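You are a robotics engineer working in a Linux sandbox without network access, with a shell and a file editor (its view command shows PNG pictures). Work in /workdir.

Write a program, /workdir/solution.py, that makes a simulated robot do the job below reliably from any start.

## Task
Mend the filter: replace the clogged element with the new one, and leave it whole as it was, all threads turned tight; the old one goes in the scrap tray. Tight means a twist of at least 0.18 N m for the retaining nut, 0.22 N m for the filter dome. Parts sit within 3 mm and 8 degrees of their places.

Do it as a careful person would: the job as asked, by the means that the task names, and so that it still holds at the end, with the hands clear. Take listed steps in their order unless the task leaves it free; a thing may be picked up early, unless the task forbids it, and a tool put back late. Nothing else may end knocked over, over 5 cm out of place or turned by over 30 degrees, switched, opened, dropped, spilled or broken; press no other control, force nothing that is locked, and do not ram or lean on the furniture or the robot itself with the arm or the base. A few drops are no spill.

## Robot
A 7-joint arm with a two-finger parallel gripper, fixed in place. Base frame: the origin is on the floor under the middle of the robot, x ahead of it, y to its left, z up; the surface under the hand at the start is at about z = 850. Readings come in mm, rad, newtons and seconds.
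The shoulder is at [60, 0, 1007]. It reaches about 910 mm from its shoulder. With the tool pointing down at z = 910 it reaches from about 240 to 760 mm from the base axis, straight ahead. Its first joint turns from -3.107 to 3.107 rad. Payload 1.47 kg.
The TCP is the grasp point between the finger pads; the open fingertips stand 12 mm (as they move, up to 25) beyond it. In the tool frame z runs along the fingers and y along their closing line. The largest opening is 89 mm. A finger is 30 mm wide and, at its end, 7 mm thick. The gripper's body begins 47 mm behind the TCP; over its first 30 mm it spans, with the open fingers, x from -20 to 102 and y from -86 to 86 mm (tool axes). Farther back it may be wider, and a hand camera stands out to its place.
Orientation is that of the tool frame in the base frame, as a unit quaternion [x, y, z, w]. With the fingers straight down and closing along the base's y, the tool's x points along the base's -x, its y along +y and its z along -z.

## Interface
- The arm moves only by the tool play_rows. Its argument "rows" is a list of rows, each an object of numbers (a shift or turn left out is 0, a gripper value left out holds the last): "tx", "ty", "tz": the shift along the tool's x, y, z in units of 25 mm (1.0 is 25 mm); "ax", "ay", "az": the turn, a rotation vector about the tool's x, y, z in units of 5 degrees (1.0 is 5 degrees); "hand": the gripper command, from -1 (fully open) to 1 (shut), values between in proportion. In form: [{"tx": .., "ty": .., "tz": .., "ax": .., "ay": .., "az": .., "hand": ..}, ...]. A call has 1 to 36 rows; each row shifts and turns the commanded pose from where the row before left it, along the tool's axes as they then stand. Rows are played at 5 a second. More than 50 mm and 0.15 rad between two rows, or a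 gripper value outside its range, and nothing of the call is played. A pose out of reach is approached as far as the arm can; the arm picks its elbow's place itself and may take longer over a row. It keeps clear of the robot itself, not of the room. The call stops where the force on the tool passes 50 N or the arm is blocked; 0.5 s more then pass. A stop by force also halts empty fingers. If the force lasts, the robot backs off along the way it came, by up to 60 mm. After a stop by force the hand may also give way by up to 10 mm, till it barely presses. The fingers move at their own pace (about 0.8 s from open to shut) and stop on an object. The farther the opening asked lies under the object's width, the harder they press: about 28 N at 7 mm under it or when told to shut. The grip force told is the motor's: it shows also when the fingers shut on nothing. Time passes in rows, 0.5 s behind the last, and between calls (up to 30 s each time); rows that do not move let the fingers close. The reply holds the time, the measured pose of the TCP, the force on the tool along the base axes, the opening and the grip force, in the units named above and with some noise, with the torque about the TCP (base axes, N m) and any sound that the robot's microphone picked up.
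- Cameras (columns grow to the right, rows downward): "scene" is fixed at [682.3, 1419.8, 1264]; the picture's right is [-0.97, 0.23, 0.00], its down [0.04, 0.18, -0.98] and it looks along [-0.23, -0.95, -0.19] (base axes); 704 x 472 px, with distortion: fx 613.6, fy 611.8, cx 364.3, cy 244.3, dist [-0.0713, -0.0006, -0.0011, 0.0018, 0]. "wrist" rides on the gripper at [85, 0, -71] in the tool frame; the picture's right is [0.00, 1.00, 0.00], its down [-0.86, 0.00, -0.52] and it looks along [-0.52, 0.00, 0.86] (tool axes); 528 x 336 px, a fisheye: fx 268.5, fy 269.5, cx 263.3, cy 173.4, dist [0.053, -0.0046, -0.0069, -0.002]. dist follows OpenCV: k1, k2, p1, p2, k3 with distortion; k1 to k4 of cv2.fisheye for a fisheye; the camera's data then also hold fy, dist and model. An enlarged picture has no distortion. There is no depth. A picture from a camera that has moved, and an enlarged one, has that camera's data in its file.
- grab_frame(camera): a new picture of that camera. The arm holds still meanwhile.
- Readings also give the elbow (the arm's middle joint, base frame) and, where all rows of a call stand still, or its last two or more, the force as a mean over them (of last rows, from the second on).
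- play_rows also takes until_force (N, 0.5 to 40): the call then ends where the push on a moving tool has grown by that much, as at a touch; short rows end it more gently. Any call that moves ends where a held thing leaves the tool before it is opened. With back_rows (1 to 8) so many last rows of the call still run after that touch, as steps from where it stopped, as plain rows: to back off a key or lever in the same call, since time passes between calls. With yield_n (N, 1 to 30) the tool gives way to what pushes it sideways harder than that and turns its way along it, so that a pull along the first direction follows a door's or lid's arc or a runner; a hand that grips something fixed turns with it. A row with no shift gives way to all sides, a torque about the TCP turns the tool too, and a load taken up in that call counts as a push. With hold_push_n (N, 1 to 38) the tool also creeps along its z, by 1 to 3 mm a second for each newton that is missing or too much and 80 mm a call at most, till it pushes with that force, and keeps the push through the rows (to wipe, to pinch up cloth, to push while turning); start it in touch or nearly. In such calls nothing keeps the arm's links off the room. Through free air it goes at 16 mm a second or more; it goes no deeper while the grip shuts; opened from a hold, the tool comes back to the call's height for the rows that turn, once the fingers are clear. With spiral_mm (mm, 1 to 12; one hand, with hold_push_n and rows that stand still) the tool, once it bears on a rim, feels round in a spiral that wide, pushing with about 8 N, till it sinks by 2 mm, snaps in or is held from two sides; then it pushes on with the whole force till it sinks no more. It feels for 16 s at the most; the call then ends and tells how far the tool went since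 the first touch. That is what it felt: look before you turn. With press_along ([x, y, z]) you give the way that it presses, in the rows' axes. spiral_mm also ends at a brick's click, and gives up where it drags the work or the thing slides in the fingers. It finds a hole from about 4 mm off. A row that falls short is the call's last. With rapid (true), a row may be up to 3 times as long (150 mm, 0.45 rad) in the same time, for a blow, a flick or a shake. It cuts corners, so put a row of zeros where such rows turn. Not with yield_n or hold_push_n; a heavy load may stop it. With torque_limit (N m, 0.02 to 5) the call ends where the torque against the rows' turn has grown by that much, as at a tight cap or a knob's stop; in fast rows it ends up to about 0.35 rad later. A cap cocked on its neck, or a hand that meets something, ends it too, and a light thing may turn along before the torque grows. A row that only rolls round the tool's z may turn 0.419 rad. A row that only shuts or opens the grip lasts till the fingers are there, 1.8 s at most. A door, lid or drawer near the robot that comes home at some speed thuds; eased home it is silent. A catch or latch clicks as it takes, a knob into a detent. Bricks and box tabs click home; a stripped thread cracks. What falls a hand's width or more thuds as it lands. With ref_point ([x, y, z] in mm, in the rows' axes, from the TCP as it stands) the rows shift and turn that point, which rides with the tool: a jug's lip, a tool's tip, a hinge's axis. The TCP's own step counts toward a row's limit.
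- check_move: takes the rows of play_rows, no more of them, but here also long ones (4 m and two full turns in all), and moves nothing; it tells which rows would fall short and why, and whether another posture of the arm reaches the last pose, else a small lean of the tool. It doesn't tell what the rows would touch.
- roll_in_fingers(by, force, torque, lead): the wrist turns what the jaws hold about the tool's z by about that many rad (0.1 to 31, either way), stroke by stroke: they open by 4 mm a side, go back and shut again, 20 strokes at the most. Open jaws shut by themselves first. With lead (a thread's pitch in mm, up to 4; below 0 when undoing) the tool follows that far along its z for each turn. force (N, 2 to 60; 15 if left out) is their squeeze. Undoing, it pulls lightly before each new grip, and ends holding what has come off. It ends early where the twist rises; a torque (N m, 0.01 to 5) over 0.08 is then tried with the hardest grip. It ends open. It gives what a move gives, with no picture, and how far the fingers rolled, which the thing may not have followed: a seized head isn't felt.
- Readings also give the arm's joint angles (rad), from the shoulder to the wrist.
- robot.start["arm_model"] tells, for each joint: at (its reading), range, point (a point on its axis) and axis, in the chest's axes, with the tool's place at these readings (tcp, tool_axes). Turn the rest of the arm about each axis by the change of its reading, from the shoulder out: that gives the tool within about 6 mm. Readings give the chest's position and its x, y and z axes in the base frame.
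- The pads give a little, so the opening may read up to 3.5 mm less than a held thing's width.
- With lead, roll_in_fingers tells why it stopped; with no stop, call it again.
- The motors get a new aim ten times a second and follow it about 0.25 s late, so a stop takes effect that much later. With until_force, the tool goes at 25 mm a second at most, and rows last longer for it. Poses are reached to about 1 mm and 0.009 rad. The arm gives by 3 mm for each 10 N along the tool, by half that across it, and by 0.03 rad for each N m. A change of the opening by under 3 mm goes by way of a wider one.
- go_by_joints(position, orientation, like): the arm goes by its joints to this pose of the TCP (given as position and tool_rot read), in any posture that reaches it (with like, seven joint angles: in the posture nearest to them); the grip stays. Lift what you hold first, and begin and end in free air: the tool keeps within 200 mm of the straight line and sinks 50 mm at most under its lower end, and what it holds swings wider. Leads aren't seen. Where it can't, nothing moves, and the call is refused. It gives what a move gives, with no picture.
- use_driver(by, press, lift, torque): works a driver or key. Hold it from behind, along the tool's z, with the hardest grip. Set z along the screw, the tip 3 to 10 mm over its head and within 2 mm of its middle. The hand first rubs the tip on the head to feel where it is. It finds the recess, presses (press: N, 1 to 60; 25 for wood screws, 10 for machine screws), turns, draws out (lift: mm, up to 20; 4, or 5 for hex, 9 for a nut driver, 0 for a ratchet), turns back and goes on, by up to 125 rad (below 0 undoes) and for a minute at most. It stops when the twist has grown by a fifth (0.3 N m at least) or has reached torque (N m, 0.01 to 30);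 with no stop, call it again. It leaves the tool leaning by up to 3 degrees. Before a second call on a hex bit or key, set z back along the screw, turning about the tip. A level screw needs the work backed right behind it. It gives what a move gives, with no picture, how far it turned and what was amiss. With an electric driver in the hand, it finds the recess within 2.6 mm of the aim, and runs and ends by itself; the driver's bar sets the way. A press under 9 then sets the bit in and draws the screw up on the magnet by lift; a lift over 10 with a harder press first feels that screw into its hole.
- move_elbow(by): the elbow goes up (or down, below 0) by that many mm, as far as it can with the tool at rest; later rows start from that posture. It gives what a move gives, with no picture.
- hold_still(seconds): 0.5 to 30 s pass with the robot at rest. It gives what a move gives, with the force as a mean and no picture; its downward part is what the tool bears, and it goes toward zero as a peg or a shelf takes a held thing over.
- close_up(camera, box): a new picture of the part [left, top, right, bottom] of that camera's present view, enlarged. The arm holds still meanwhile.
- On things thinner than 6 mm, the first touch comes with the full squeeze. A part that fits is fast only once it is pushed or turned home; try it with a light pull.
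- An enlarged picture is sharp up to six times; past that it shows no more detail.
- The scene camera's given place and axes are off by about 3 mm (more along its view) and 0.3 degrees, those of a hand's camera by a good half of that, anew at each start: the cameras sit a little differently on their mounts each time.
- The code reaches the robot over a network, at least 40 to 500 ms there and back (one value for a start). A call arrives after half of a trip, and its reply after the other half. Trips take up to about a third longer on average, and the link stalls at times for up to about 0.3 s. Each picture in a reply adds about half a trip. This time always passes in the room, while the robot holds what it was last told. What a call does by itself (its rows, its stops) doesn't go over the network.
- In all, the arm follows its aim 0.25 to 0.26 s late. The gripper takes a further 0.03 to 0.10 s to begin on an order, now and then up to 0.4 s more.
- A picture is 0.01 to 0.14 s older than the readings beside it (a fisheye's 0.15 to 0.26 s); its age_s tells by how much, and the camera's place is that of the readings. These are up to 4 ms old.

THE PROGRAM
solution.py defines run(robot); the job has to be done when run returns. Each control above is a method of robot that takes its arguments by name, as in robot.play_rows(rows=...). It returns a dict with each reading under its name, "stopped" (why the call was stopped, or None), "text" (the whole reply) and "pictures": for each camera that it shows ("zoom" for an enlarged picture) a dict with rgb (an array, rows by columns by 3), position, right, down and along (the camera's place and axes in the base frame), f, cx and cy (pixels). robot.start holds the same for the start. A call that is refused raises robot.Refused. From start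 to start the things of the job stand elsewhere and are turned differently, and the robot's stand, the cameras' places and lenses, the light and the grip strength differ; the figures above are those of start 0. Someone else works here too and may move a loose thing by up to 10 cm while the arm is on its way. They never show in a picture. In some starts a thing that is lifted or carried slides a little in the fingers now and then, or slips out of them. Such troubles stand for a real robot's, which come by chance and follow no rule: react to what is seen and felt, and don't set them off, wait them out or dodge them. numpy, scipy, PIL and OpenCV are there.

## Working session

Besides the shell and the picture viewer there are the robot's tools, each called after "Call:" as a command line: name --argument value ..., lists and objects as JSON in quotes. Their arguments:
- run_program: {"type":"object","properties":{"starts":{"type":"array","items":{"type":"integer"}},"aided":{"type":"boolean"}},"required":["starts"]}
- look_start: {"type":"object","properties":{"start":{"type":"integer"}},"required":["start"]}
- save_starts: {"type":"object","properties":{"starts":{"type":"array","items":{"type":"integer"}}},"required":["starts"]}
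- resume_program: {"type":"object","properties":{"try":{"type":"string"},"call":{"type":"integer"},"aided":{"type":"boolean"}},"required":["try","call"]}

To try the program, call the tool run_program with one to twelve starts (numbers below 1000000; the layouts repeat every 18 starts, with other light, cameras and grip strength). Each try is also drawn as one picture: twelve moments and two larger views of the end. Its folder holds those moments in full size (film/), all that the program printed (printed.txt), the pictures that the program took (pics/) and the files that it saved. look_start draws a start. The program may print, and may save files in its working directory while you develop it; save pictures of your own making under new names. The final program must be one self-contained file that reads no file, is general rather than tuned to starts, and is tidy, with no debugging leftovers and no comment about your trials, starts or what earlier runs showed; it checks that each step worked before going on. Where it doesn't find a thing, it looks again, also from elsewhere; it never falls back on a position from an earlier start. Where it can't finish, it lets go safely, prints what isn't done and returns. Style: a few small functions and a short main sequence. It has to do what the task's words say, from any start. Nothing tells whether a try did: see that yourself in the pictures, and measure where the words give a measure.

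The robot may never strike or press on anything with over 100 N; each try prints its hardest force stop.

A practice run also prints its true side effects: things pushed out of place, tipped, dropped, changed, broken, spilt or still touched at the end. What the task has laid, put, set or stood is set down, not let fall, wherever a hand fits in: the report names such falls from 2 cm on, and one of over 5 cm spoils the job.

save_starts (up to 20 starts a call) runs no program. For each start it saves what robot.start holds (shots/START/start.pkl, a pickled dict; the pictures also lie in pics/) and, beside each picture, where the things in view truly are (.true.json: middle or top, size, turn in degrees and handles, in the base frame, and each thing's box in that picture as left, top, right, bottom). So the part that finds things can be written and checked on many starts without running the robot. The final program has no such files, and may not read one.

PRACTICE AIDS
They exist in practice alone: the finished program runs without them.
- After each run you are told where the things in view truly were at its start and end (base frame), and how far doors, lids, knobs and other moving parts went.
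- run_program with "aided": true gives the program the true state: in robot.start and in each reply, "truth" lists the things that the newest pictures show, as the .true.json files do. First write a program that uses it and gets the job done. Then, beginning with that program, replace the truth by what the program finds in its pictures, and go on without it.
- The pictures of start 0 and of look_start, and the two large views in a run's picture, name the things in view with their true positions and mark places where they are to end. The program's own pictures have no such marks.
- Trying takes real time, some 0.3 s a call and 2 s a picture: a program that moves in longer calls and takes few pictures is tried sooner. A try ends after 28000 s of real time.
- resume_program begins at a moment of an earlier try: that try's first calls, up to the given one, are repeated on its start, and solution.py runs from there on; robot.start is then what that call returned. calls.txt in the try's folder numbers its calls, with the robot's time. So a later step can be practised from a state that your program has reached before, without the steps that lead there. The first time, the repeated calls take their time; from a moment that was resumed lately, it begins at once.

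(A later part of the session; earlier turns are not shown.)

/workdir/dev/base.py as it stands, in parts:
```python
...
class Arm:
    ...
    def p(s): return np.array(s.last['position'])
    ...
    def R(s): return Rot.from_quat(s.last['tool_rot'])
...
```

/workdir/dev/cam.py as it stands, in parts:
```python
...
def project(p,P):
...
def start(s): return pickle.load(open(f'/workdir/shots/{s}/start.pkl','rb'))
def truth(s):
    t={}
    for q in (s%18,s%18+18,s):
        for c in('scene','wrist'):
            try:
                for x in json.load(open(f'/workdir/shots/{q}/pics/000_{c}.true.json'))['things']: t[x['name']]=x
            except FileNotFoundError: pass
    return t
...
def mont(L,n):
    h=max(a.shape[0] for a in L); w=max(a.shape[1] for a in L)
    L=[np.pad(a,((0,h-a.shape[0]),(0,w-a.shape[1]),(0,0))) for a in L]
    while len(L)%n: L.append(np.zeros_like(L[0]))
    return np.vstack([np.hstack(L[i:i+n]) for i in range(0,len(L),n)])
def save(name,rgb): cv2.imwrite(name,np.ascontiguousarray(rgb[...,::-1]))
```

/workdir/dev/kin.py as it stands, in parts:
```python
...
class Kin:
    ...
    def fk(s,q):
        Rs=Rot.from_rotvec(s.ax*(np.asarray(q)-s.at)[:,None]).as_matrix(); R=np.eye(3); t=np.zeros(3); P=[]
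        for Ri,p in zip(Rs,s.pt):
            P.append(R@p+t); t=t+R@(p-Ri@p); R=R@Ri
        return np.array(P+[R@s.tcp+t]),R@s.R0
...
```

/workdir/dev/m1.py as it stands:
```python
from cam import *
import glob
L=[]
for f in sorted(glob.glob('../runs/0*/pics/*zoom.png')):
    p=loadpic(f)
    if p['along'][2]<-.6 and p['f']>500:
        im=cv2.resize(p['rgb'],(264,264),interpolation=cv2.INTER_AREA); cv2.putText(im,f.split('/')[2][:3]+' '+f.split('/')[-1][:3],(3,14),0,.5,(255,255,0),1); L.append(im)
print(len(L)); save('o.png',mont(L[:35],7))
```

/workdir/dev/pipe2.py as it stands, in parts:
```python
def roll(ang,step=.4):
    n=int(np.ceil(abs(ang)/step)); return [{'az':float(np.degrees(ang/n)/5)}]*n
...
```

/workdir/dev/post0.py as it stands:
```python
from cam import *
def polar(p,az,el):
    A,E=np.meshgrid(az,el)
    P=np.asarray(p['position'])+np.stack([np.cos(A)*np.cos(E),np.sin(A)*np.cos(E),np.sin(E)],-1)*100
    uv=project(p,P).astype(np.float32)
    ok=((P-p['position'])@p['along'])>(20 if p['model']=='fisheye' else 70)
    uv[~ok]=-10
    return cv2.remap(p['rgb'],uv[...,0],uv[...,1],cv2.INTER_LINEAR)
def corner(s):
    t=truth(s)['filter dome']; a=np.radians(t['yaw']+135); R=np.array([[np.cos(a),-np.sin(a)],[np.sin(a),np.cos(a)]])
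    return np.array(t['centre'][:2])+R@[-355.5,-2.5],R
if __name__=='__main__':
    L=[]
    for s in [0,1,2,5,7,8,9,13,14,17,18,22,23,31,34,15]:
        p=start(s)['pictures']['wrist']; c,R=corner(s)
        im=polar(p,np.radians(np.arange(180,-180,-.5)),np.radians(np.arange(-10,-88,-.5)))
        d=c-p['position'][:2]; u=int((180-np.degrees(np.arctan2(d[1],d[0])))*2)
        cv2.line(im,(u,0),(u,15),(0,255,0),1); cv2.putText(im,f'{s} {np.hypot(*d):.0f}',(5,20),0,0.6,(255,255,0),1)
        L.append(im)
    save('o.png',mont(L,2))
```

View /workdir/dev/o.png

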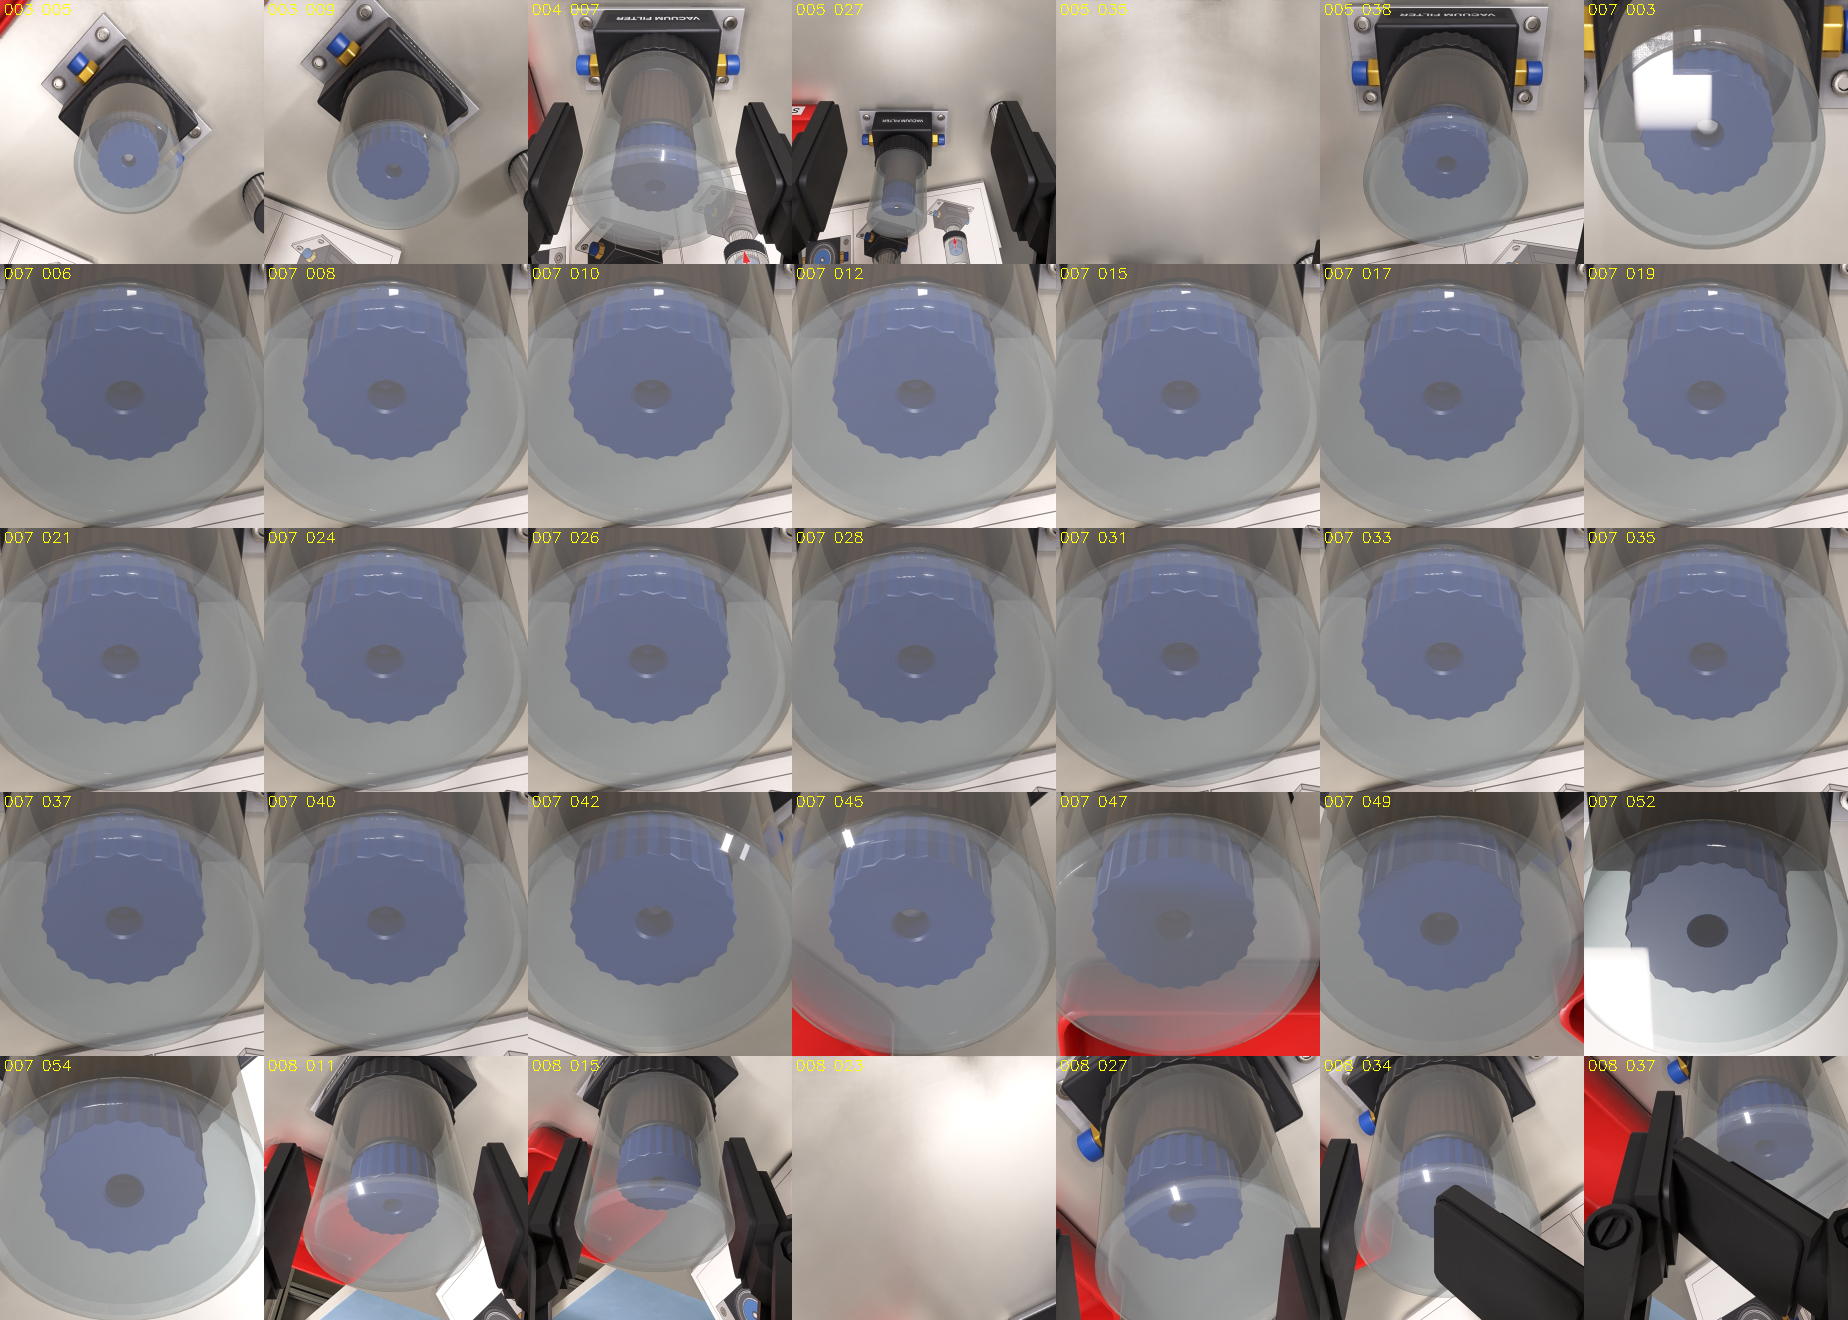

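```bash
cd /workdir/dev; cat > f1.py <<'E'
from cam import *
import time
def tones(p):
    """log brightness, blueness, redness"""
    L=np.log(cv2.GaussianBlur(p['rgb'].astype(np.float32),(0,0),.7)+12)
    r,g,b=L[...,0],L[...,1],L[...,2]
    T=np.dstack([(r+g+b)/3,b-(r+g)/2,r-(g+b)/2]); T[...,1:]-=np.median(T[...,1:],(0,1))
    return T
def sample(p,T,P):
    uv=project(p,P).astype(np.float32)
    c=(P-p['position']); uv[c@p['along']<.45*np.linalg.norm(c,axis=-1)]=-9
    return cv2.remap(T,uv[...,0],uv[...,1],cv2.INTER_LINEAR,borderValue=(np.nan,)*3)
def probe(p,T,xy):
    d=np.asarray(p['position'])[:2]-xy; d/=np.linalg.norm(d,axis=-1,keepdims=True)+1e-6; s=d[...,::-1]*[-1,1]
    def at(front,side,z):
        q=xy+front*d+side*s
        return sample(p,T,np.dstack([q,np.full(q.shape[:2],z)]))
    return at
def filt(p,xy):
    at=probe(p,tones(p),xy)
    nut=np.mean([at(f,s,z) for f,s,z in[(0,-9,948),(0,9,948),(-7,0,951),(10,0,947)]],0)
    out=np.array([at(0,-22,948),at(0,22,948),at(-26,0,955)])
    body=np.mean([at(16,s,912) for s in(-7,7)],0)
    blk=np.mean([at(26,-12,890),at(26,12,890),at(32,-16,872),at(32,16,872),at(32,0,868)],0)
    tab=np.array([at(85,0,850),at(65,-60,850),at(65,60,850)])
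    a=nut[...,1]-np.maximum(np.median(out[...,1],0),body[...,1])
    b=np.median(tab[...,0],0)-blk[...,0]
    c=body[...,0]-blk[...,0]
    return np.nan_to_num(np.clip(a/.3,0,1)*np.clip(b/.9,0,1)*np.clip(c/.35,0,1))
if __name__=='__main__':
    G=np.dstack(np.meshgrid(np.arange(100,800,4.),np.arange(-700,700,4.),indexing='ij'))
    for s in range(72):
        st=start(s); t=np.array(truth(s)['filter dome']['centre'][:2]); t0=time.time()
        S=[filt(st['pictures'][c],G) for c in('scene','wrist')]
        S[0]=cv2.dilate(S[0],np.ones((5,5))); S[1]=cv2.dilate(S[1],np.ones((3,3)))
        tot=sum(np.sqrt(x) for x in S); i=np.unravel_index(tot.argmax(),tot.shape); near=np.linalg.norm(G-t,axis=-1)<40
        print(s,(G[i]-t).round(),[round(float(x[i]),2) for x in S],'true',[round(float(x[near].max()),2) for x in S],'false',[round(float(x[~near&(np.linalg.norm(G-t,axis=-1)>80)].max()),2) for x in S+[tot]], 'BAD' if not near[i] else '')
    print(time.time()-t0)
E
python f1.py
```

```text
0 [-7. -5.] [0.84, 0.98] true [0.84, 0.98] false [0.4, 0.56, 0.75] 
1 [-11.   7.] [0.92, 0.67] true [0.92, 0.67] false [0.33, 0.12, 0.8] 
2 [-10.   3.] [0.87, 0.92] true [0.93, 0.95] false [0.42, 0.15, 0.82] 
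3 [-1. 14.] [0.87, 1.0] true [0.9, 1.0] false [0.36, 0.42, 1.0] 
4 [-6.  9.] [0.7, 0.96] true [0.7, 0.96] false [0.21, 0.22, 0.85] 
5 [-4.  3.] [0.88, 1.0] true [0.88, 1.0] false [0.35, 0.6, 0.95] 
6 [-7. -4.] [1.0, 1.0] true [1.0, 1.0] false [0.39, 0.3, 0.75] 
7 [-7.  7.] [1.0, 0.48] true [1.0, 0.48] false [0.34, 0.18, 0.58] 
8 [0. 5.] [0.87, 0.89] true [0.87, 0.89] false [0.39, 0.41, 0.69] 
9 [ 0. -5.] [0.88, 0.81] true [0.91, 0.89] false [0.26, 0.54, 0.79] 
10 [ 5. -1.] [1.0, 1.0] true [1.0, 1.0] false [0.16, 0.65, 0.81] 
11 [-1.  2.] [0.98, 1.0] true [0.98, 1.0] false [0.61, 0.43, 0.97] 
12 [-2. -2.] [0.97, 1.0] true [0.97, 1.0] false [0.35, 0.83, 0.95] 
13 [ 3. -2.] [0.8, 0.75] true [0.8, 0.8] false [0.39, 0.53, 0.73] 
14 [-3. -7.] [0.99, 0.86] true [0.99, 0.86] false [0.19, 0.11, 0.77] 
15 [ 10. -37.] [0.67, 0.08] true [0.92, 0.08] false [0.44, 0.5, 0.9] 
16 [-4.  9.] [0.92, 0.99] true [0.98, 1.0] false [0.44, 0.39, 1.1] 
17 [ 2. 14.] [0.89, 0.14] true [0.94, 0.14] false [0.49, 0.32, 0.91] 
18 [ 1. -5.] [0.89, 0.95] true [0.89, 0.95] false [0.32, 0.52, 0.72] 
19 [-7.  7.] [0.89, 1.0] true [0.89, 1.0] false [0.76, 0.43, 1.0] 
20 [-2. -1.] [0.91, 1.0] true [0.96, 1.0] false [0.27, 0.15, 0.9] 
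21 [  7. -10.] [0.73, 0.06] true [0.77, 0.06] false [0.51, 0.35, 0.8] 
22 [-6. -7.] [0.91, 0.95] true [0.96, 0.95] false [0.31, 0.51, 0.72] 
23 [-4. -5.] [0.9, 0.91] true [0.9, 0.91] false [0.67, 0.69, 1.08] 
24 [-3. -8.] [1.0, 1.0] true [1.0, 1.0] false [0.36, 0.29, 0.6] 
25 [1. 3.] [1.0, 0.96] true [1.0, 0.96] false [0.69, 0.21, 0.83] 
26 [-4. -7.] [0.79, 1.0] true [0.79, 1.0] false [0.19, 0.44, 0.92] 
27 [-8. -5.] [0.93, 1.0] true [0.93, 1.0] false [0.21, 0.89, 0.95] 
28 [-3.  7.] [0.92, 1.0] true [0.93, 1.0] false [0.48, 0.37, 0.83] 
29 [-5. -2.] [1.0, 1.0] true [1.0, 1.0] false [0.35, 1.0, 1.06] 
30 [-2. -6.] [0.96, 1.0] true [0.96, 1.0] false [0.33, 0.36, 0.68] 
31 [-5. -2.] [1.0, 0.82] true [1.0, 0.82] false [0.26, 0.19, 0.83] 
32 [-3. -3.] [0.73, 0.83] true [0.73, 0.83] false [0.04, 0.15, 0.53] 
33 [-2.  7.] [0.9, 1.0] true [0.9, 1.0] false [0.49, 0.4, 0.82] 
34 [-4. -3.] [0.91, 0.87] true [0.91, 0.87] false [0.37, 0.52, 1.22] 
35 [-6.  6.] [0.88, 1.0] true [0.92, 1.0] false [0.6, 0.47, 1.15] 
36 [-3. -5.] [1.0, 1.0] true [1.0, 1.0] false [0.38, 0.18, 0.62] 
37 [-3. -9.] [0.83, 0.73] true [0.86, 0.73] false [0.36, 0.39, 0.81] 
38 [-2.  7.] [0.89, 0.95] true [0.91, 0.95] false [0.38, 0.74, 0.88] 
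39 [-5.  2.] [0.76, 0.96] true [0.76, 0.96] false [0.29, 0.28, 0.82] 
40 [-10.   1.] [0.92, 0.34] true [0.92, 0.34] false [0.41, 0.24, 0.81] 
41 [-8. -1.] [0.97, 1.0] true [0.97, 1.0] false [0.39, 0.39, 0.73] 
42 [-7. 12.] [0.86, 0.98] true [0.86, 1.0] false [0.21, 0.8, 0.89] 
43 [-7. -9.] [1.0, 1.0] true [1.0, 1.0] false [0.34, 0.27, 0.6] 
44 [-4.  5.] [0.8, 1.0] true [0.87, 1.0] false [0.37, 1.0, 1.0] 
45 [-4. -5.] [0.9, 1.0] true [0.94, 1.0] false [0.35, 0.4, 0.68] 
46 [-3.  3.] [0.91, 0.66] true [0.91, 0.66] false [0.29, 0.41, 0.73] 
47 [-1.  2.] [0.98, 0.93] true [0.98, 0.93] false [0.3, 0.6, 0.92] 
48 [-2.  6.] [0.8, 0.99] true [0.98, 1.0] false [0.15, 0.37, 0.65] 
49 [-1. 10.] [0.75, 0.85] true [0.9, 0.85] false [0.56, 0.36, 0.75] 
50 [-7. -3.] [0.38, 0.77] true [0.38, 0.77] false [0.22, 0.25, 0.53] 
51 [-10.  11.] [0.9, 0.0] true [0.9, 0.0] false [0.44, 0.28, 0.75] 
52 [-4. -3.] [0.97, 1.0] true [0.97, 1.0] false [0.68, 0.29, 0.82] 
53 [-6. 10.] [0.84, 1.0] true [0.84, 1.0] false [0.39, 0.26, 0.81] 
54 [-15.  -1.] [0.51, 0.53] true [0.9, 0.84] false [0.58, 0.19, 0.77] 
55 [-3. 15.] [0.92, 0.72] true [0.92, 0.76] false [0.44, 0.8, 0.99] 
56 [-6. -5.] [0.88, 1.0] true [0.88, 1.0] false [0.49, 0.41, 0.76] 
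57 [3. 2.] [0.84, 0.97] true [0.84, 0.97] false [0.37, 0.44, 0.95] 
58 [-2.  5.] [0.95, 0.92] true [0.95, 0.92] false [0.26, 0.34, 0.65] 
59 [-4. -1.] [0.92, 0.97] true [0.92, 0.97] false [0.52, 0.7, 1.25] 
60 [-7.  8.] [0.77, 1.0] true [0.81, 1.0] false [0.34, 0.56, 0.82] 
61 [-3.  7.] [0.93, 0.94] true [0.93, 0.94] false [0.2, 0.64, 0.96] 
62 [-8.  5.] [0.87, 1.0] true [0.87, 1.0] false [0.21, 0.61, 0.97] 
63 [-8. -5.] [0.95, 1.0] true [0.95, 1.0] false [0.49, 0.74, 0.86] 
64 [-3.  3.] [0.89, 1.0] true [0.89, 1.0] false [0.46, 0.68, 0.86] 
65 [-5.  6.] [0.91, 1.0] true [0.93, 1.0] false [0.48, 0.13, 0.7] 
66 [-2. -6.] [0.98, 1.0] true [0.98, 1.0] false [0.26, 0.63, 0.79] 
67 [-1.  6.] [0.84, 1.0] true [0.84, 1.0] false [0.43, 0.18, 0.66] 
68 [ 5. -7.] [0.79, 0.83] true [0.79, 0.83] false [0.19, 0.16, 0.53] 
69 [-6. -5.] [0.92, 1.0] true [0.92, 1.0] false [0.46, 0.18, 0.71] 
70 [ 0. -3.] [0.87, 0.94] true [0.92, 0.94] false [0.49, 0.4, 0.72] 
71 [-6. 18.] [0.86, 0.78] true [0.91, 1.0] false [0.36, 0.69, 0.83] 
0.5260944366455078/workdir/dev/f1.py:10: RuntimeWarning: overflow encountered in cast
  uv=project(p,P).astype(np.float32)
```

```bash
cd /workdir/dev; cat > p2.py <<'E'
from post0 import *
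L=[]
for cam in('scene','wrist'):
  for s in list(range(18)):
    p=start(s)['pictures'][cam]; c,R=corner(s); d=c-p['position'][:2]; r=np.hypot(*d); d/=r; n=np.array([d[1],-d[0]])
    U,Z=np.meshgrid(np.arange(-60,60,1.),np.arange(1400,500,-3.))
    P=np.dstack([c+U[...,None]*n,Z]); uv=project(p,P).astype(np.float32); q=P-p['position']; uv[q@p['along']<.45*np.linalg.norm(q,axis=-1)]=-9
    im=cv2.remap(p['rgb'],uv[...,0],uv[...,1],cv2.INTER_LINEAR)
    for a in ([1,0],[0,1],[-1,0],[0,-1]):
        f=R@a
        if f@d<0: 
            g=c+22.5*f-p['position'][:2]; u=int(60+(g@n)/(g@d)*r); cv2.line(im,(u,20),(u,35),(0,255,0),1)
    cv2.putText(im,f'{s} {r:.0f}',(3,14),0,.5,(255,255,0),1); L.append(im)
save('o.png',mont(L,12))
E
python p2.py 2>/dev/null
```

```text
(no output)
```

View /workdir/dev/o.png

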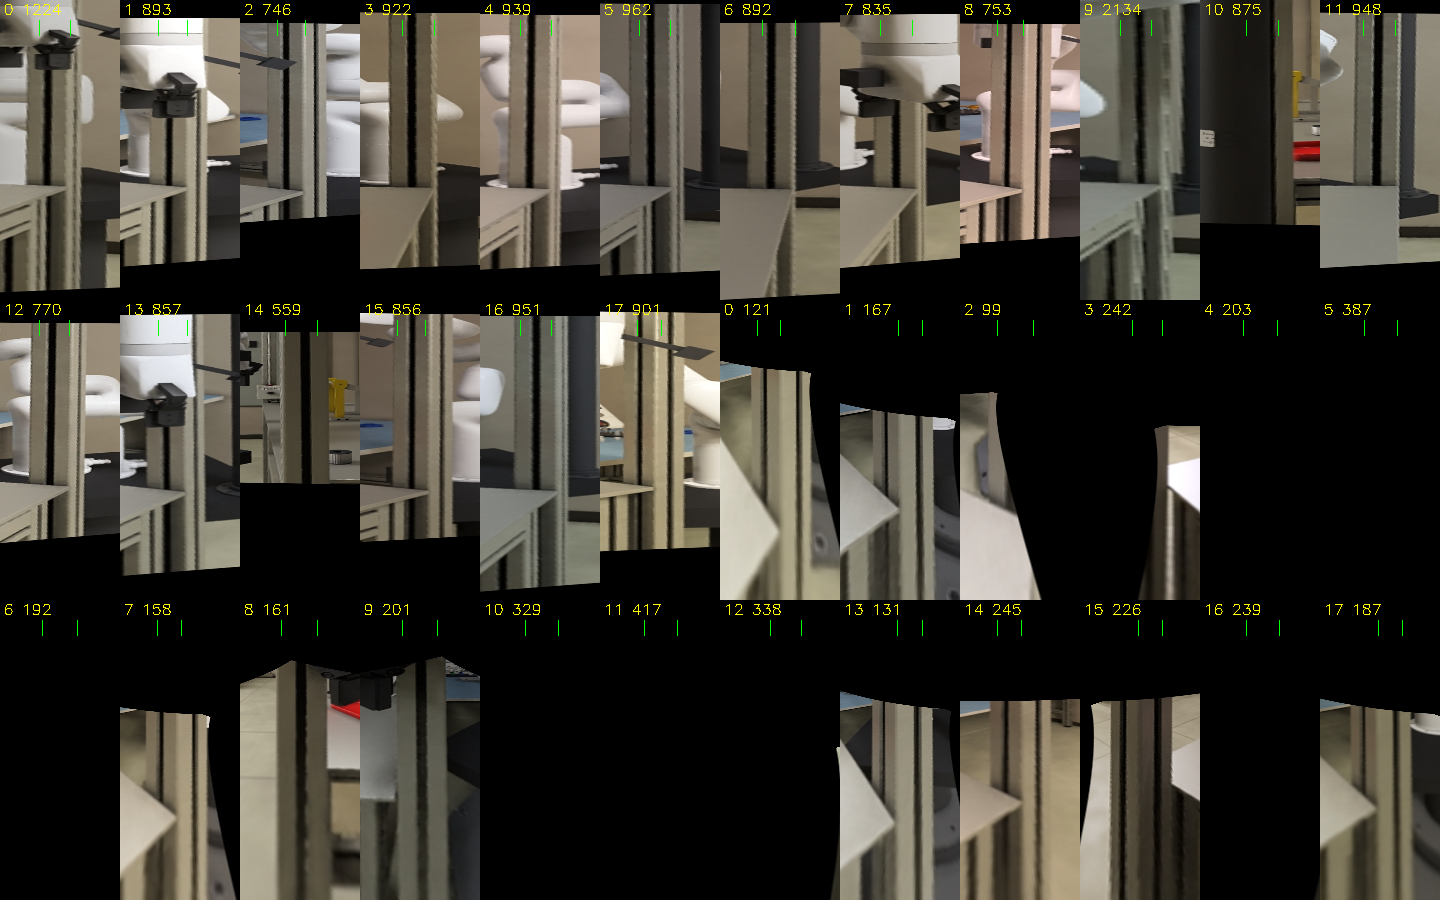

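```bash
cd /workdir/dev; cat > p3.py <<'E'
from f1 import *
from post0 import corner
from scipy import ndimage
import warnings; warnings.simplefilter('ignore')
STEP=3.
def post_score(p,G):
    at=probe(p,tones(p),G)
    v=np.array([[at(0,s,z)[...,0] for z in range(880,1250,30)] for s in(-9,-3,0,3,9)])
    def along(e): return np.nansum(e,0)/np.maximum(np.isfinite(e).sum(0),4)
    groove=along(np.clip((np.minimum(v[0],v[4])-v[2])/.4,-.3,1))
    edge=along(np.clip(np.abs(v[1]-v[3])/.25,0,1))
    eye=p['position'][:2]-G; eye/=np.linalg.norm(eye,axis=-1,keepdims=True)
    def sh(m,d): return np.roll(m,-np.round(d/STEP).astype(int),(0,1))
    best=0
    for a in np.arange(0,np.pi/2,np.pi/24):
        gs=ws=es=0
        for k in range(4):
            n=np.array([np.cos(a+k*np.pi/2),np.sin(a+k*np.pi/2)]); m=n[::-1]*[-1,1]
            w=np.clip(eye@n-.3,0,1); gs=gs+w*sh(groove,22.5*n); ws=ws+w
            es=es+((eye@n)*(eye@m)<0)*sh(edge,22*(n+m))/2
        best=np.maximum(best,gs/ws*es)
    return best
if __name__=='__main__':
  G=np.dstack(np.meshgrid(np.arange(-100,800,STEP),np.arange(-400,800,STEP),indexing='ij'))
  for s in range(0,72,1):
    st=start(s); t=corner(s)[0]; t0=time.time()
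    S=[post_score(st['pictures'][c],G) for c in('scene','wrist')]
    S[0]=cv2.dilate(S[0],np.ones((5,5))); S[1]=cv2.dilate(S[1],np.ones((3,3)))
    D=np.linalg.norm(G-t,axis=-1); near=D<25
    def am(x): return G[np.unravel_index(x.argmax(),x.shape)]
    tot=S[1]*(1+S[0])
    print(s,'rel',(t-st['position'][:2]).round(),'wrist',(am(S[1])-t).round(),'both',(am(tot)-t).round(),'true',[round(float(x[near].max()),2) for x in S],'false',[round(float(x[D>60].max()),2) for x in S],round(time.time()-t0,1),flush=True)
E
python p3.py
```

```text
0 rel [ -87. -121.] wrist [ 24. -98.] both [ 0. -8.] true [0.98, 0.77] false [0.97, 0.81] 3.4
1 rel [ -75. -167.] wrist [-20. -98.] both [-20. -92.] true [0.51, 0.9] false [0.75, 0.99] 3.4
2 rel [-131.  -88.] wrist [58. 60.] both [20. 48.] true [0.79, 0.08] false [0.83, 0.37] 2.7
3 rel [-160.  230.] wrist [  78. -154.] both [  78. -154.] true [1.0, 0.0] false [1.0, 0.36] 2.8
4 rel [-224.  147.] wrist [ 136. -158.] both [ 136. -158.] true [0.81, 0.0] false [0.95, 0.53] 3.0
5 rel [-343.  288.] wrist [632. -32.] both [638. -32.] true [0.94, 0.0] false [0.96, 0.22] 2.8
6 rel [-222.  135.] wrist [ 130. -136.] both [ 136. -136.] true [1.0, 0.0] false [1.0, 0.6] 2.9
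7 rel [ -96. -157.] wrist [ 22. -90.] both [ 0. -6.] true [0.38, 0.88] false [0.41, 0.98] 3.1
8 rel [ 24. 118.] wrist [-18. -24.] both [-10. -18.] true [0.78, 1.0] false [0.87, 0.58] 2.0
9 rel [  58. -140.] wrist [-24.  16.] both [-10.   6.] true [0.72, 0.78] false [0.95, 0.78] 2.5
10 rel [-288.  258.] wrist [504. -68.] both [510. -68.] true [0.5, 0.0] false [0.53, 0.39] 2.3
11 rel [-357.  316.] wrist [628. -82.] both [604. -94.] true [1.0, 0.0] false [1.0, 0.39] 2.6
12 rel [-223.  308.] wrist [562. 326.] both [562. 332.] true [0.98, 0.0] false [1.0, 0.3] 2.7
13 rel [ -70. -130.] wrist [-10. -18.] both [-14. -60.] true [0.42, 1.0] false [0.73, 1.0] 3.1
14 rel [159. -18.] wrist [182. -42.] both [10. -0.] true [0.94, 0.76] false [0.93, 0.96] 2.8
15 rel [-95. 225.] wrist [ -4. -12.] both [-2. 36.] true [0.74, 1.0] false [0.96, 0.93] 3.0
16 rel [-214.  201.] wrist [ 456. -444.] both [ 458. -438.] true [0.98, 0.0] false [0.99, 0.38] 3.7
17 rel [ -72. -186.] wrist [-10. -30.] both [-10. -30.] true [0.75, 1.0] false [0.97, 0.95] 3.0
18 rel [ -40. -159.] wrist [ -8. -14.] both [ -8. -14.] true [0.94, 1.0] false [1.0, 0.92] 3.0
19 rel [-272.  116.] wrist [522. 108.] both [522. 108.] true [0.82, 0.0] false [0.96, 0.37] 3.6
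20 rel [-179.  -42.] wrist [448. 276.] both [448. 276.] true [0.88, 0.0] false [0.94, 0.34] 3.3
21 rel [-130.  175.] wrist [-12.  96.] both [-10.  80.] true [0.8, 0.5] false [0.9, 0.5] 2.4
22 rel [ -89. -139.] wrist [ -28. -110.] both [ -2. -26.] true [0.3, 0.87] false [0.66, 0.9] 2.4
23 rel [-97.  48.] wrist [26. 28.] both [24. 28.] true [1.0, 0.54] false [1.0, 0.54] 3.0
24 rel [-250.  143.] wrist [ 184. -140.] both [ 184. -140.] true [0.8, 0.0] false [0.98, 0.78] 2.6
25 rel [-212.   22.] wrist [468. 204.] both [436. 172.] true [1.0, 0.0] false [1.0, 0.4] 3.1
26 rel [-161.  107.] wrist [ 44. -78.] both [ 36. -94.] true [0.77, 0.0] false [0.91, 0.48] 2.6
27 rel [-314.  239.] wrist [ 234. -212.] both [ 236. -212.] true [1.0, 0.0] false [1.0, 0.54] 2.3
28 rel [-202.  -88.] wrist [426. 292.] both [432. 298.] true [0.85, 0.0] false [0.85, 0.35] 2.3
29 rel [-409.  309.] wrist [ 338. -298.] both [ 344. -298.] true [0.86, 0.0] false [0.86, 0.6] 2.1
30 rel [-133.   67.] wrist [ 46. -72.] both [ 20. -28.] true [0.83, 0.36] false [0.83, 0.59] 2.1
31 rel [ -84. -116.] wrist [-10. -28.] both [-2. -6.] true [1.0, 0.99] false [0.98, 0.9] 2.3
32 rel [ 123. -301.] wrist [-8.  8.] both [-2.  8.] true [0.79, 1.0] false [0.93, 0.95] 2.1
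33 rel [-175.  253.] wrist [  58. -188.] both [  58. -188.] true [0.83, 0.0] false [0.91, 0.36] 2.3
34 rel [ 33. 116.] wrist [-10. -12.] both [ -0. -10.] true [0.98, 1.0] false [0.99, 0.72] 2.3
35 rel [-182.  240.] wrist [412. -22.] both [412. -22.] true [0.79, 0.0] false [0.84, 0.38] 2.5
36 rel [-121.  -60.] wrist [ 10. -12.] both [10. -8.] true [0.8, 0.36] false [0.83, 0.33] 2.7
37 rel [-277.  395.] wrist [ 520. -620.] both [ 520. -620.] true [0.93, 0.0] false [0.96, 0.26] 2.7
38 rel [-181.  317.] wrist [  92. -216.] both [  92. -216.] true [0.76, 0.0] false [0.95, 0.33] 3.2
39 rel [-67.  51.] wrist [ -4. -12.] both [ -4. -12.] true [0.82, 0.92] false [0.82, 0.53] 3.0
40 rel [101. -49.] wrist [ 248. -128.] both [14. -4.] true [0.9, 0.91] false [0.88, 0.94] 3.0
41 rel [-230.  206.] wrist [ 150. -164.] both [ 150. -158.] true [1.0, 0.0] false [1.0, 0.39] 3.0
42 rel [-240.  296.] wrist [600. 386.] both [562. 326.] true [0.99, 0.0] false [1.0, 0.33] 3.6
43 rel [-148.  -40.] wrist [376. 234.] both [376. 234.] true [0.92, 0.0] false [1.0, 0.28] 4.2
44 rel [-79.  68.] wrist [-4. -4.] both [-0. -4.] true [1.0, 0.94] false [1.0, 0.88] 3.1
45 rel [-290.   97.] wrist [602. 174.] both [602. 174.] true [1.0, 0.0] false [1.0, 0.32] 3.4
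46 rel [ -84. -162.] wrist [ 24. -86.] both [-24. -50.] true [0.39, 0.9] false [0.71, 0.97] 2.8
47 rel [-280.   38.] wrist [526. 174.] both [526. 176.] true [1.0, 0.0] false [1.0, 0.43] 2.8
48 rel [-97. -87.] wrist [ 14. -42.] both [10. -6.] true [0.95, 0.71] false [0.95, 0.67] 3.4
49 rel [-357.  259.] wrist [ 272. -288.] both [ 272. -286.] true [0.93, 0.0] false [0.93, 0.45] 3.1
50 rel [ 281. -472.] wrist [-8.  6.] both [-8.  6.] true [0.82, 0.97] false [0.96, 0.95] 3.1
51 rel [113. -23.] wrist [154. -56.] both [ -2. -14.] true [0.92, 0.85] false [0.91, 0.97] 2.6
52 rel [-288.  183.] wrist [ 180. -198.] both [ 180. -192.] true [1.0, 0.0] false [1.0, 0.61] 2.9
53 rel [-257.  247.] wrist [464. -52.] both [470. -52.] true [0.86, 0.0] false [0.84, 0.44] 3.0
54 rel [ 48. -58.] wrist [4. 0.] both [4. 0.] true [0.99, 0.91] false [1.0, 0.83] 3.3
55 rel [-274.  376.] wrist [ 366. -270.] both [ 372. -264.] true [0.81, 0.0] false [0.9, 0.25] 2.8
56 rel [-66.  57.] wrist [-14. -12.] both [4. 4.] true [0.84, 1.0] false [0.94, 0.51] 2.3
57 rel [-42. 146.] wrist [-10. -22.] both [ -0. -10.] true [0.89, 1.0] false [0.85, 0.84] 2.4
58 rel [-258.   34.] wrist [508. 182.] both [514. 182.] true [0.89, 0.0] false [0.89, 0.46] 2.6
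59 rel [-225.   -5.] wrist [504. 244.] both [558. 280.] true [1.0, 0.0] false [1.0, 0.36] 2.8
60 rel [-236.  281.] wrist [606. 400.] both [606. 400.] true [0.88, 0.0] false [0.87, 0.39] 2.4
61 rel [-316.  405.] wrist [ 226. -290.] both [ 226. -284.] true [1.0, 0.0] false [1.0, 0.26] 2.3
62 rel [-273.  325.] wrist [ 156. -232.] both [ 156. -232.] true [0.84, 0.0] false [0.97, 0.3] 2.6
63 rel [-172.  -73.] wrist [444. 306.] both [458. 322.] true [0.71, 0.0] false [0.71, 0.22] 2.7
64 rel [-137.  -62.] wrist [388. 292.] both [388. 298.] true [0.78, 0.1] false [0.87, 0.28] 3.1
65 rel [ -49. -168.] wrist [-16.   6.] both [ -8. -28.] true [0.89, 1.0] false [0.9, 0.97] 2.7
66 rel [-226.  303.] wrist [578. 342.] both [578. 344.] true [1.0, 0.0] false [1.0, 0.33] 2.7
67 rel [-415.  269.] wrist [664. -60.] both [ 518. -676.] true [0.97, 0.0] false [0.97, 0.32] 3.3
68 rel [ 270. -370.] wrist [-8.  8.] both [-8.  8.] true [0.0, 0.98] false [0.4, 0.93] 3.0
69 rel [-166.  215.] wrist [  52. -152.] both [  52. -150.] true [0.81, 0.0] false [0.97, 0.35] 3.3
70 rel [ 35. 116.] wrist [-22. -22.] both [-0. -4.] true [0.96, 1.0] false [0.96, 0.76] 2.9
71 rel [-215.  330.] wrist [560. 318.] both [562. 318.] true [0.77, 0.0] false [0.78, 0.29] 3.3
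```

```bash
cd /workdir/dev; cat > g1.py <<'E'
from post0 import *
from kin import *
import matplotlib
E
python -c "import matplotlib" 2>&1; cat > g1.py <<'E'
from post0 import *
from scipy.spatial.transform import Rotation as Rot
exec(open('kin.py').read())
L=[]
for s in range(72):
    st=start(s); k=Kin(st); P,R=k.fk(st['joint angles']); c=corner(s)[0]; f=np.array(truth(s)['filter dome']['centre'][:2])
    az=lambda v:np.degrees(np.arctan2(v[1],v[0]-60)); rr=lambda v:np.hypot(v[1],v[0]-60)
    def seg(a,b):
        t=np.clip((c-a[:2])@(b-a)[:2]/((b-a)[:2]@(b-a)[:2]+1e-9),0,1); return np.linalg.norm(a[:2]+t*(b-a)[:2]-c)
    d=[seg(P[3],P[5]),seg(P[5],P[6]),seg(P[7],P[7]+R[:,0]*90)]
    if min(d)<130 or (az(P[7])-az(c))*(az(f)-az(c))<0: print(s,'post %.0f %.0f hand %.0f %.0f z %.0f filt %.0f'%(az(c),rr(c),az(P[7]),rr(P[7]),P[7][2],az(f)),np.round(d),np.round(st['joint angles'],2),'OTHER SIDE' if (az(P[7])-az(c))*(az(f)-az(c))<0 else '')
for s in range(18):
    t=truth(s); c=corner(s)[0]; print(s,*['%s %.0f/%.0f'%(n,az(v),rr(v)) for n,v in(('post',c),('filt',t['filter dome']['centre']),('new',t['new element']['centre']),('tray',t['scrap tray']['centre']))])
E
python g1.py
```

```text
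Traceback (most recent call last):
  File "<string>", line 1, in <module>
    import matplotlib
ModuleNotFoundError: No module named 'matplotlib'
0 post 76 332 hand 69 474 z 1214 filt 37 [ 40.  79. 121.] [ 1.11  0.13  0.12  1.15 -0.02  1.86 -1.92] 
1 post 76 332 hand 72 513 z 1115 filt 37 [ 67. 118. 167.] [ 0.19  0.46  1.44  1.42 -0.46  1.65 -1.56] 
2 post 65 356 hand 56 498 z 1136 filt 33 [58. 92. 97.] [ 0.97  0.1   0.    1.43  0.    1.61 -2.17] 
7 post 76 332 hand 70 510 z 1115 filt 37 [ 88. 126. 157.] [ 0.11  0.52  1.53  1.43 -0.52  1.67 -1.56] 
8 post 84 431 hand 86 311 z 1173 filt 47 [197. 121. 121.] [ 1.16 -0.51  0.22  1.9   0.11  1.74 -1.77] OTHER SIDE
9 post 88 323 hand 96 465 z 1191 filt 42 [ 18.  79. 152.] [ 0.56  0.66  1.86  1.28 -0.7   1.98 -0.97] OTHER SIDE
11 post 95 289 hand -5 332 z 1158 filt 41 [111. 401. 414.] [-1.4  -0.77  0.74  1.87  0.51  1.86  2.47] 
13 post 95 289 hand 84 420 z 1115 filt 41 [ 57.  83. 131.] [ 1.45 -0.18  0.01  1.82  0.    1.51 -1.68] 
14 post -9 471 hand -10 312 z 1142 filt 31 [224. 160. 160.] [-1.44 -0.85  0.68  1.98  0.52  1.84  2.35] OTHER SIDE
17 post 68 309 hand 68 510 z 1145 filt 32 [ 51. 130. 186.] [ 0.16  0.49  1.48  1.31 -0.5   1.75 -1.61] OTHER SIDE
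18 post 76 332 hand 76 496 z 1228 filt 37 [ 39.  95. 159.] [ 0.61  0.56  1.42  0.87 -0.64  2.08 -1.48] 
20 post 65 356 hand 48 492 z 1146 filt 33 [105. 130.  99.] [ 0.8   0.09  0.04  1.41 -0.    1.64 -2.3 ] 
22 post 59 294 hand 58 459 z 1115 filt 27 [ 30.  92. 139.] [ 2.46 -0.24 -1.27  1.67 -0.23  1.54 -1.93] 
23 post 88 323 hand 69 294 z 1233 filt 42 [138. 109.  49.] [ 1.17 -0.45  0.02  1.68  0.01  1.91 -1.95] 
25 post 76 332 hand 46 419 z 1140 filt 37 [167. 176. 124.] [ 0.78 -0.17  0.02  1.73  0.    1.58 -2.34] 
26 post 84 431 hand 57 381 z 1212 filt 47 [209. 193. 128.] [ 0.99 -0.21  0.01  1.55  0.    1.8  -2.14] 
28 post 76 332 hand 56 498 z 1146 filt 37 [117. 161. 142.] [ 0.95  0.12  0.02  1.39 -0.    1.64 -2.17] 
30 post 68 309 hand 42 331 z 1180 filt 32 [140. 138.  79.] [ 0.78 -0.42 -0.03  1.83 -0.01  1.73 -2.4 ] 
31 post 95 289 hand 82 407 z 1210 filt 41 [ 67.  84. 116.] [ 1.43 -0.13  0.    1.47  0.    1.8  -1.71] 
34 post 84 431 hand 88 312 z 1200 filt 47 [196. 121. 121.] [ 1.52 -0.45  0.01  1.79  0.    1.8  -1.61] OTHER SIDE
36 post 76 332 hand 62 432 z 1146 filt 37 [88. 92. 67.] [ 1.83 -0.16 -0.66  1.66 -0.1   1.61 -1.97] 
39 post 57 342 hand 43 345 z 1224 filt 28 [104.  83.  52.] [ 0.75 -0.31  0.    1.6   0.    1.85 -2.39] 
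40 post 59 294 hand 81 305 z 1209 filt 27 [119. 109. 112.] [ 1.32 -0.46  0.06  1.77  0.03  1.83 -1.77] OTHER SIDE
43 post 76 332 hand 58 428 z 1161 filt 37 [104. 111.  71.] [ 0.99 -0.12  0.02  1.61  0.    1.65 -2.13] 
44 post 84 431 hand 71 380 z 1232 filt 47 [150. 105.  69.] [ 1.2  -0.18  0.03  1.45  0.    1.87 -1.91] 
46 post 76 332 hand 71 512 z 1140 filt 37 [ 70. 119. 162.] [ 0.23  0.44  1.39  1.33 -0.44  1.71 -1.61] 
48 post 68 309 hand 61 430 z 1212 filt 32 [89. 93. 88.] [-0.25  0.57  1.96  1.34 -0.58  1.97 -1.62] 
51 post 65 356 hand 84 348 z 1198 filt 33 [132. 115. 115.] [ 1.44 -0.34  0.02  1.71  0.01  1.77 -1.69] OTHER SIDE
54 post 76 332 hand 85 382 z 1115 filt 37 [59. 76. 76.] [-0.79 -0.46  1.8   1.37 -2.69 -1.65  1.07] OTHER SIDE
56 post 65 356 hand 51 342 z 1211 filt 33 [117.  87.  57.] [ 0.86 -0.34  0.02  1.67  0.    1.81 -2.26] 
63 post 88 323 hand 65 435 z 1183 filt 42 [127. 141. 110.] [ 1.13 -0.07  0.01  1.5   0.    1.72 -2.  ] 
64 post 76 332 hand 61 441 z 1174 filt 37 [ 89. 100.  78.] [ 1.03 -0.06  0.02  1.51  0.    1.69 -2.08] 
65 post 95 289 hand 87 456 z 1166 filt 41 [ 75. 113. 168.] [ 0.05  0.32  1.76  1.48 -0.32  1.72 -1.37] 
70 post 84 431 hand 88 312 z 1158 filt 47 [196. 121. 121.] [ 1.52 -0.5   0.01  1.96  0.    1.69 -1.61] OTHER SIDETraceback (most recent call last):
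  File "/workdir/dev/g1.py", line 13, in <module>
    t=truth(s); c=corner(s)[0]; print(s,*['%s %.0f/%.0f'%(n,az(v),rr(v)) for n,v in(('post',c),('filt',t['filter dome']['centre']),('new',t['new element']['centre']),('tray',t['scrap tray']['centre']))])
                                                                                                                                                                              ~^^^^^^^^^^^^^^
KeyError: 'scrap tray'
```

```bash
cd /workdir/dev; cat > g2.py <<'E'
from post0 import *
from scipy.spatial.transform import Rotation as Rot
exec(open('kin.py').read())
L=[]
for s in [0,9,18,22,54,40]:
    st=start(s); k=Kin(st); P,R=k.fk(st['joint angles']); c=corner(s)[0]; p=st['pictures']['scene']
    im=p['rgb'].copy()
    uv=project(p,P).astype(int)
    for a,b in zip(uv,uv[1:]): cv2.line(im,tuple(a.tolist()),tuple(b.tolist()),(0,255,0),1)
    for z in range(900,1700,100):
        u=project(p,[*c,z]).astype(int); cv2.circle(im,tuple(u.tolist()),2,(255,0,0),-1); cv2.putText(im,str(z),(int(u[0])+20,int(u[1])),0,.35,(255,255,0),1)
    cv2.putText(im,str(s),(5,20),0,.6,(255,255,0),1); L.append(im); print(s,P.round(),c)
save('o.png',mont(L,3))
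E
python g2.py
```

```text
0 [[  60.    0. 1007.]
 [  60.    0. 1007.]
 [  78.   35. 1297.]
 [  95.   84. 1290.]
 [ 201.  372. 1461.]
 [ 201.  372. 1461.]
 [ 227.  443. 1364.]
 [ 227.  443. 1214.]] [139.5 322.5]
9 [[  60.    0. 1007.]
 [  60.    0. 1007.]
 [ 213.   96. 1238.]
 [ 176.  132. 1247.]
 [  53.  400. 1438.]
 [  53.  400. 1438.]
 [  10.  463. 1341.]
 [  10.  463. 1191.]] [ 68.5 322.5]
18 [[  60.    0. 1007.]
 [  60.    0. 1007.]
 [ 187.   88. 1256.]
 [ 162.  135. 1252.]
 [ 186.  405. 1475.]
 [ 186.  405. 1475.]
 [ 179.  481. 1378.]
 [ 179.  481. 1228.]] [139.5 322.5]
22 [[  60.   -0. 1007.]
 [  60.   -0. 1007.]
 [ 115.  -44. 1292.]
 [ 134.    5. 1295.]
 [ 273.  320. 1362.]
 [ 273.  320. 1362.]
 [ 300.  391. 1265.]
 [ 300.  391. 1115.]] [210.5 252.5]
54 [[  60.    0. 1007.]
 [  60.    0. 1007.]
 [ -32.   93. 1269.]
 [  -3.  136. 1264.]
 [ 128.  447. 1362.]
 [ 128.  447. 1362.]
 [  91.  381. 1265.]
 [  91.  381. 1115.]] [139.5 322.5]
40 [[  60.    0. 1007.]
 [  60.    0. 1007.]
 [  27. -126. 1270.]
 [  36.  -79. 1293.]
 [  94.  227. 1456.]
 [  94.  227. 1456.]
 [ 109.  301. 1359.]
 [ 109.  301. 1209.]] [210.5 252.5]
```

View /workdir/dev/o.png

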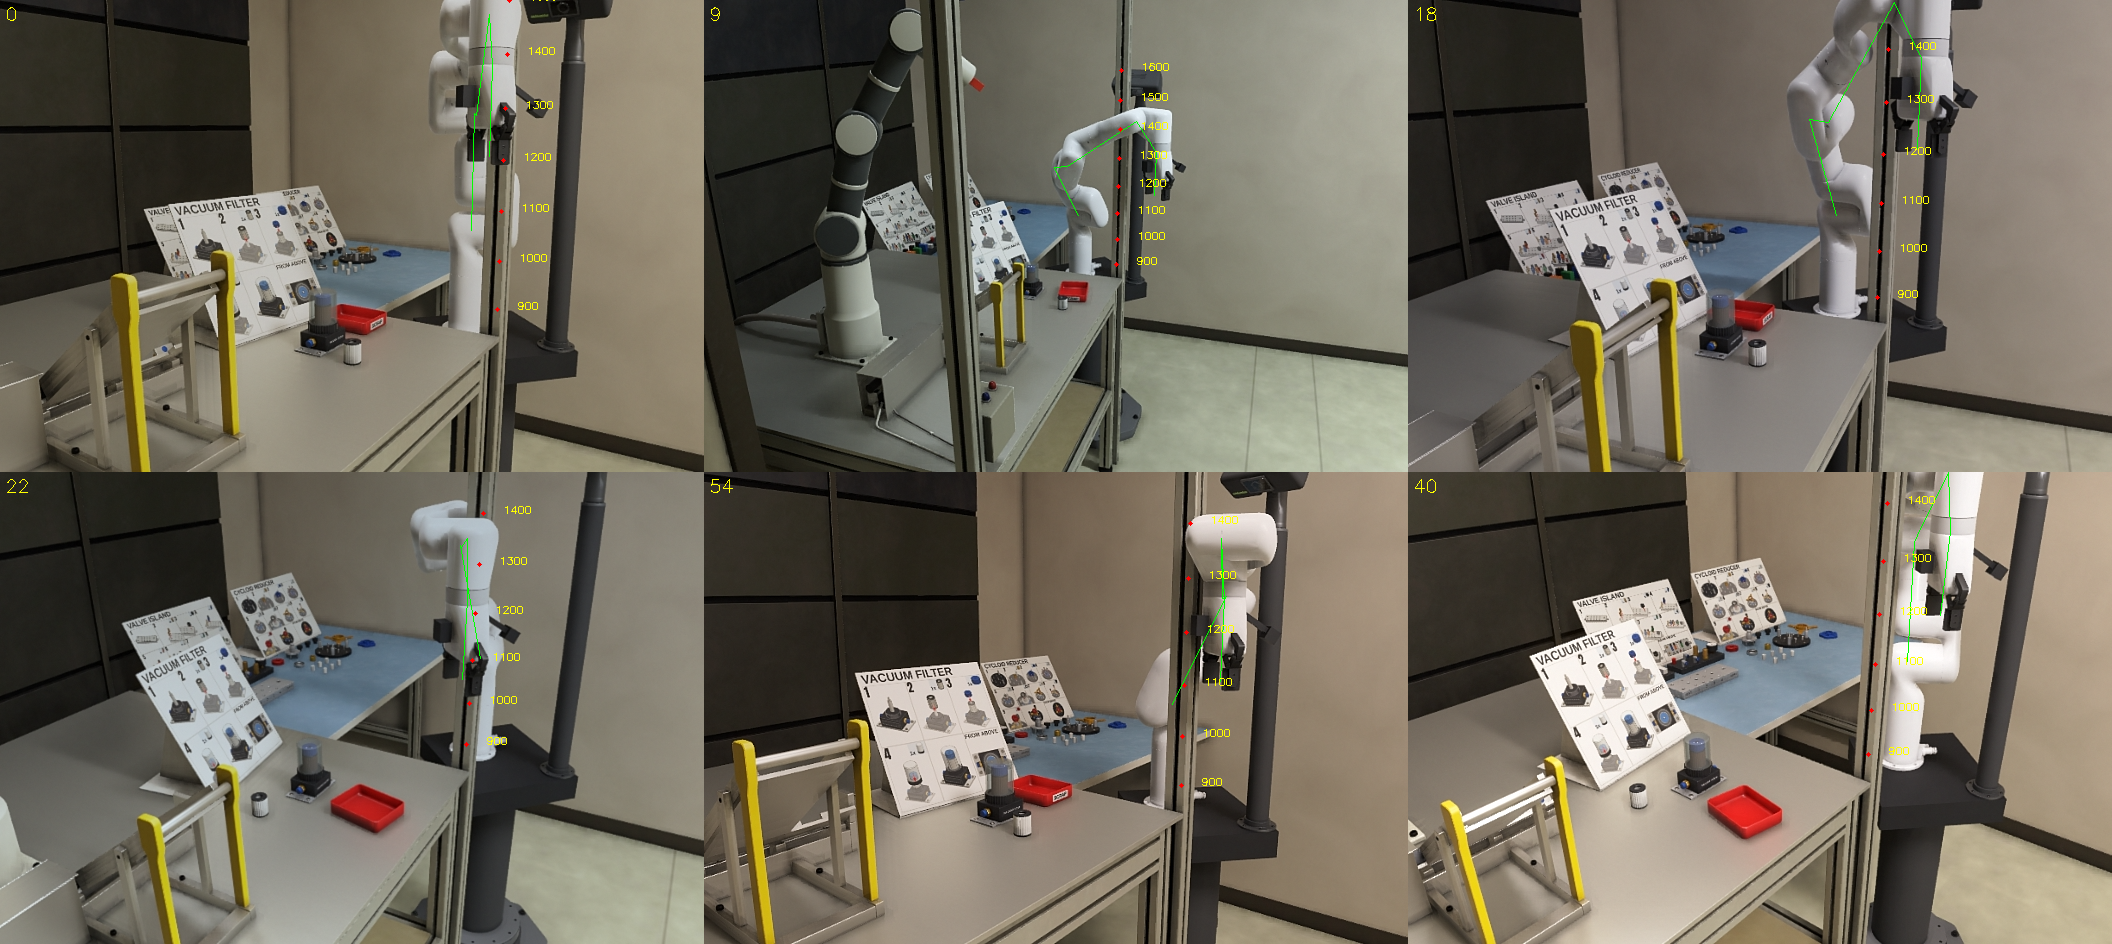

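```bash
cd /workdir/dev; sed -i 's/mont(L\[:35\],7)/mont(L[35:],7)/' m1.py; python m1.py; grep -h -A12 "truly\|true" ../runs/011_start2/printed.txt | head -5; ls ../runs/011_start2 ../runs/011_start2/pics | head -30
```

```text
54
../runs/011_start2:
calls.txt
film
film.png
pics
printed.txt
solution.py

../runs/011_start2/pics:
260_zoom.json
260_zoom.png
262_zoom.json
262_zoom.png
264_zoom.json
264_zoom.png
271_zoom.json
271_zoom.png
277_zoom.json
277_zoom.png
279_zoom.json
279_zoom.png
282_zoom.json
282_zoom.png
283_zoom.json
283_zoom.png
295_zoom.json
295_zoom.png
296_zoom.json
296_zoom.png
299_zoom.json
```

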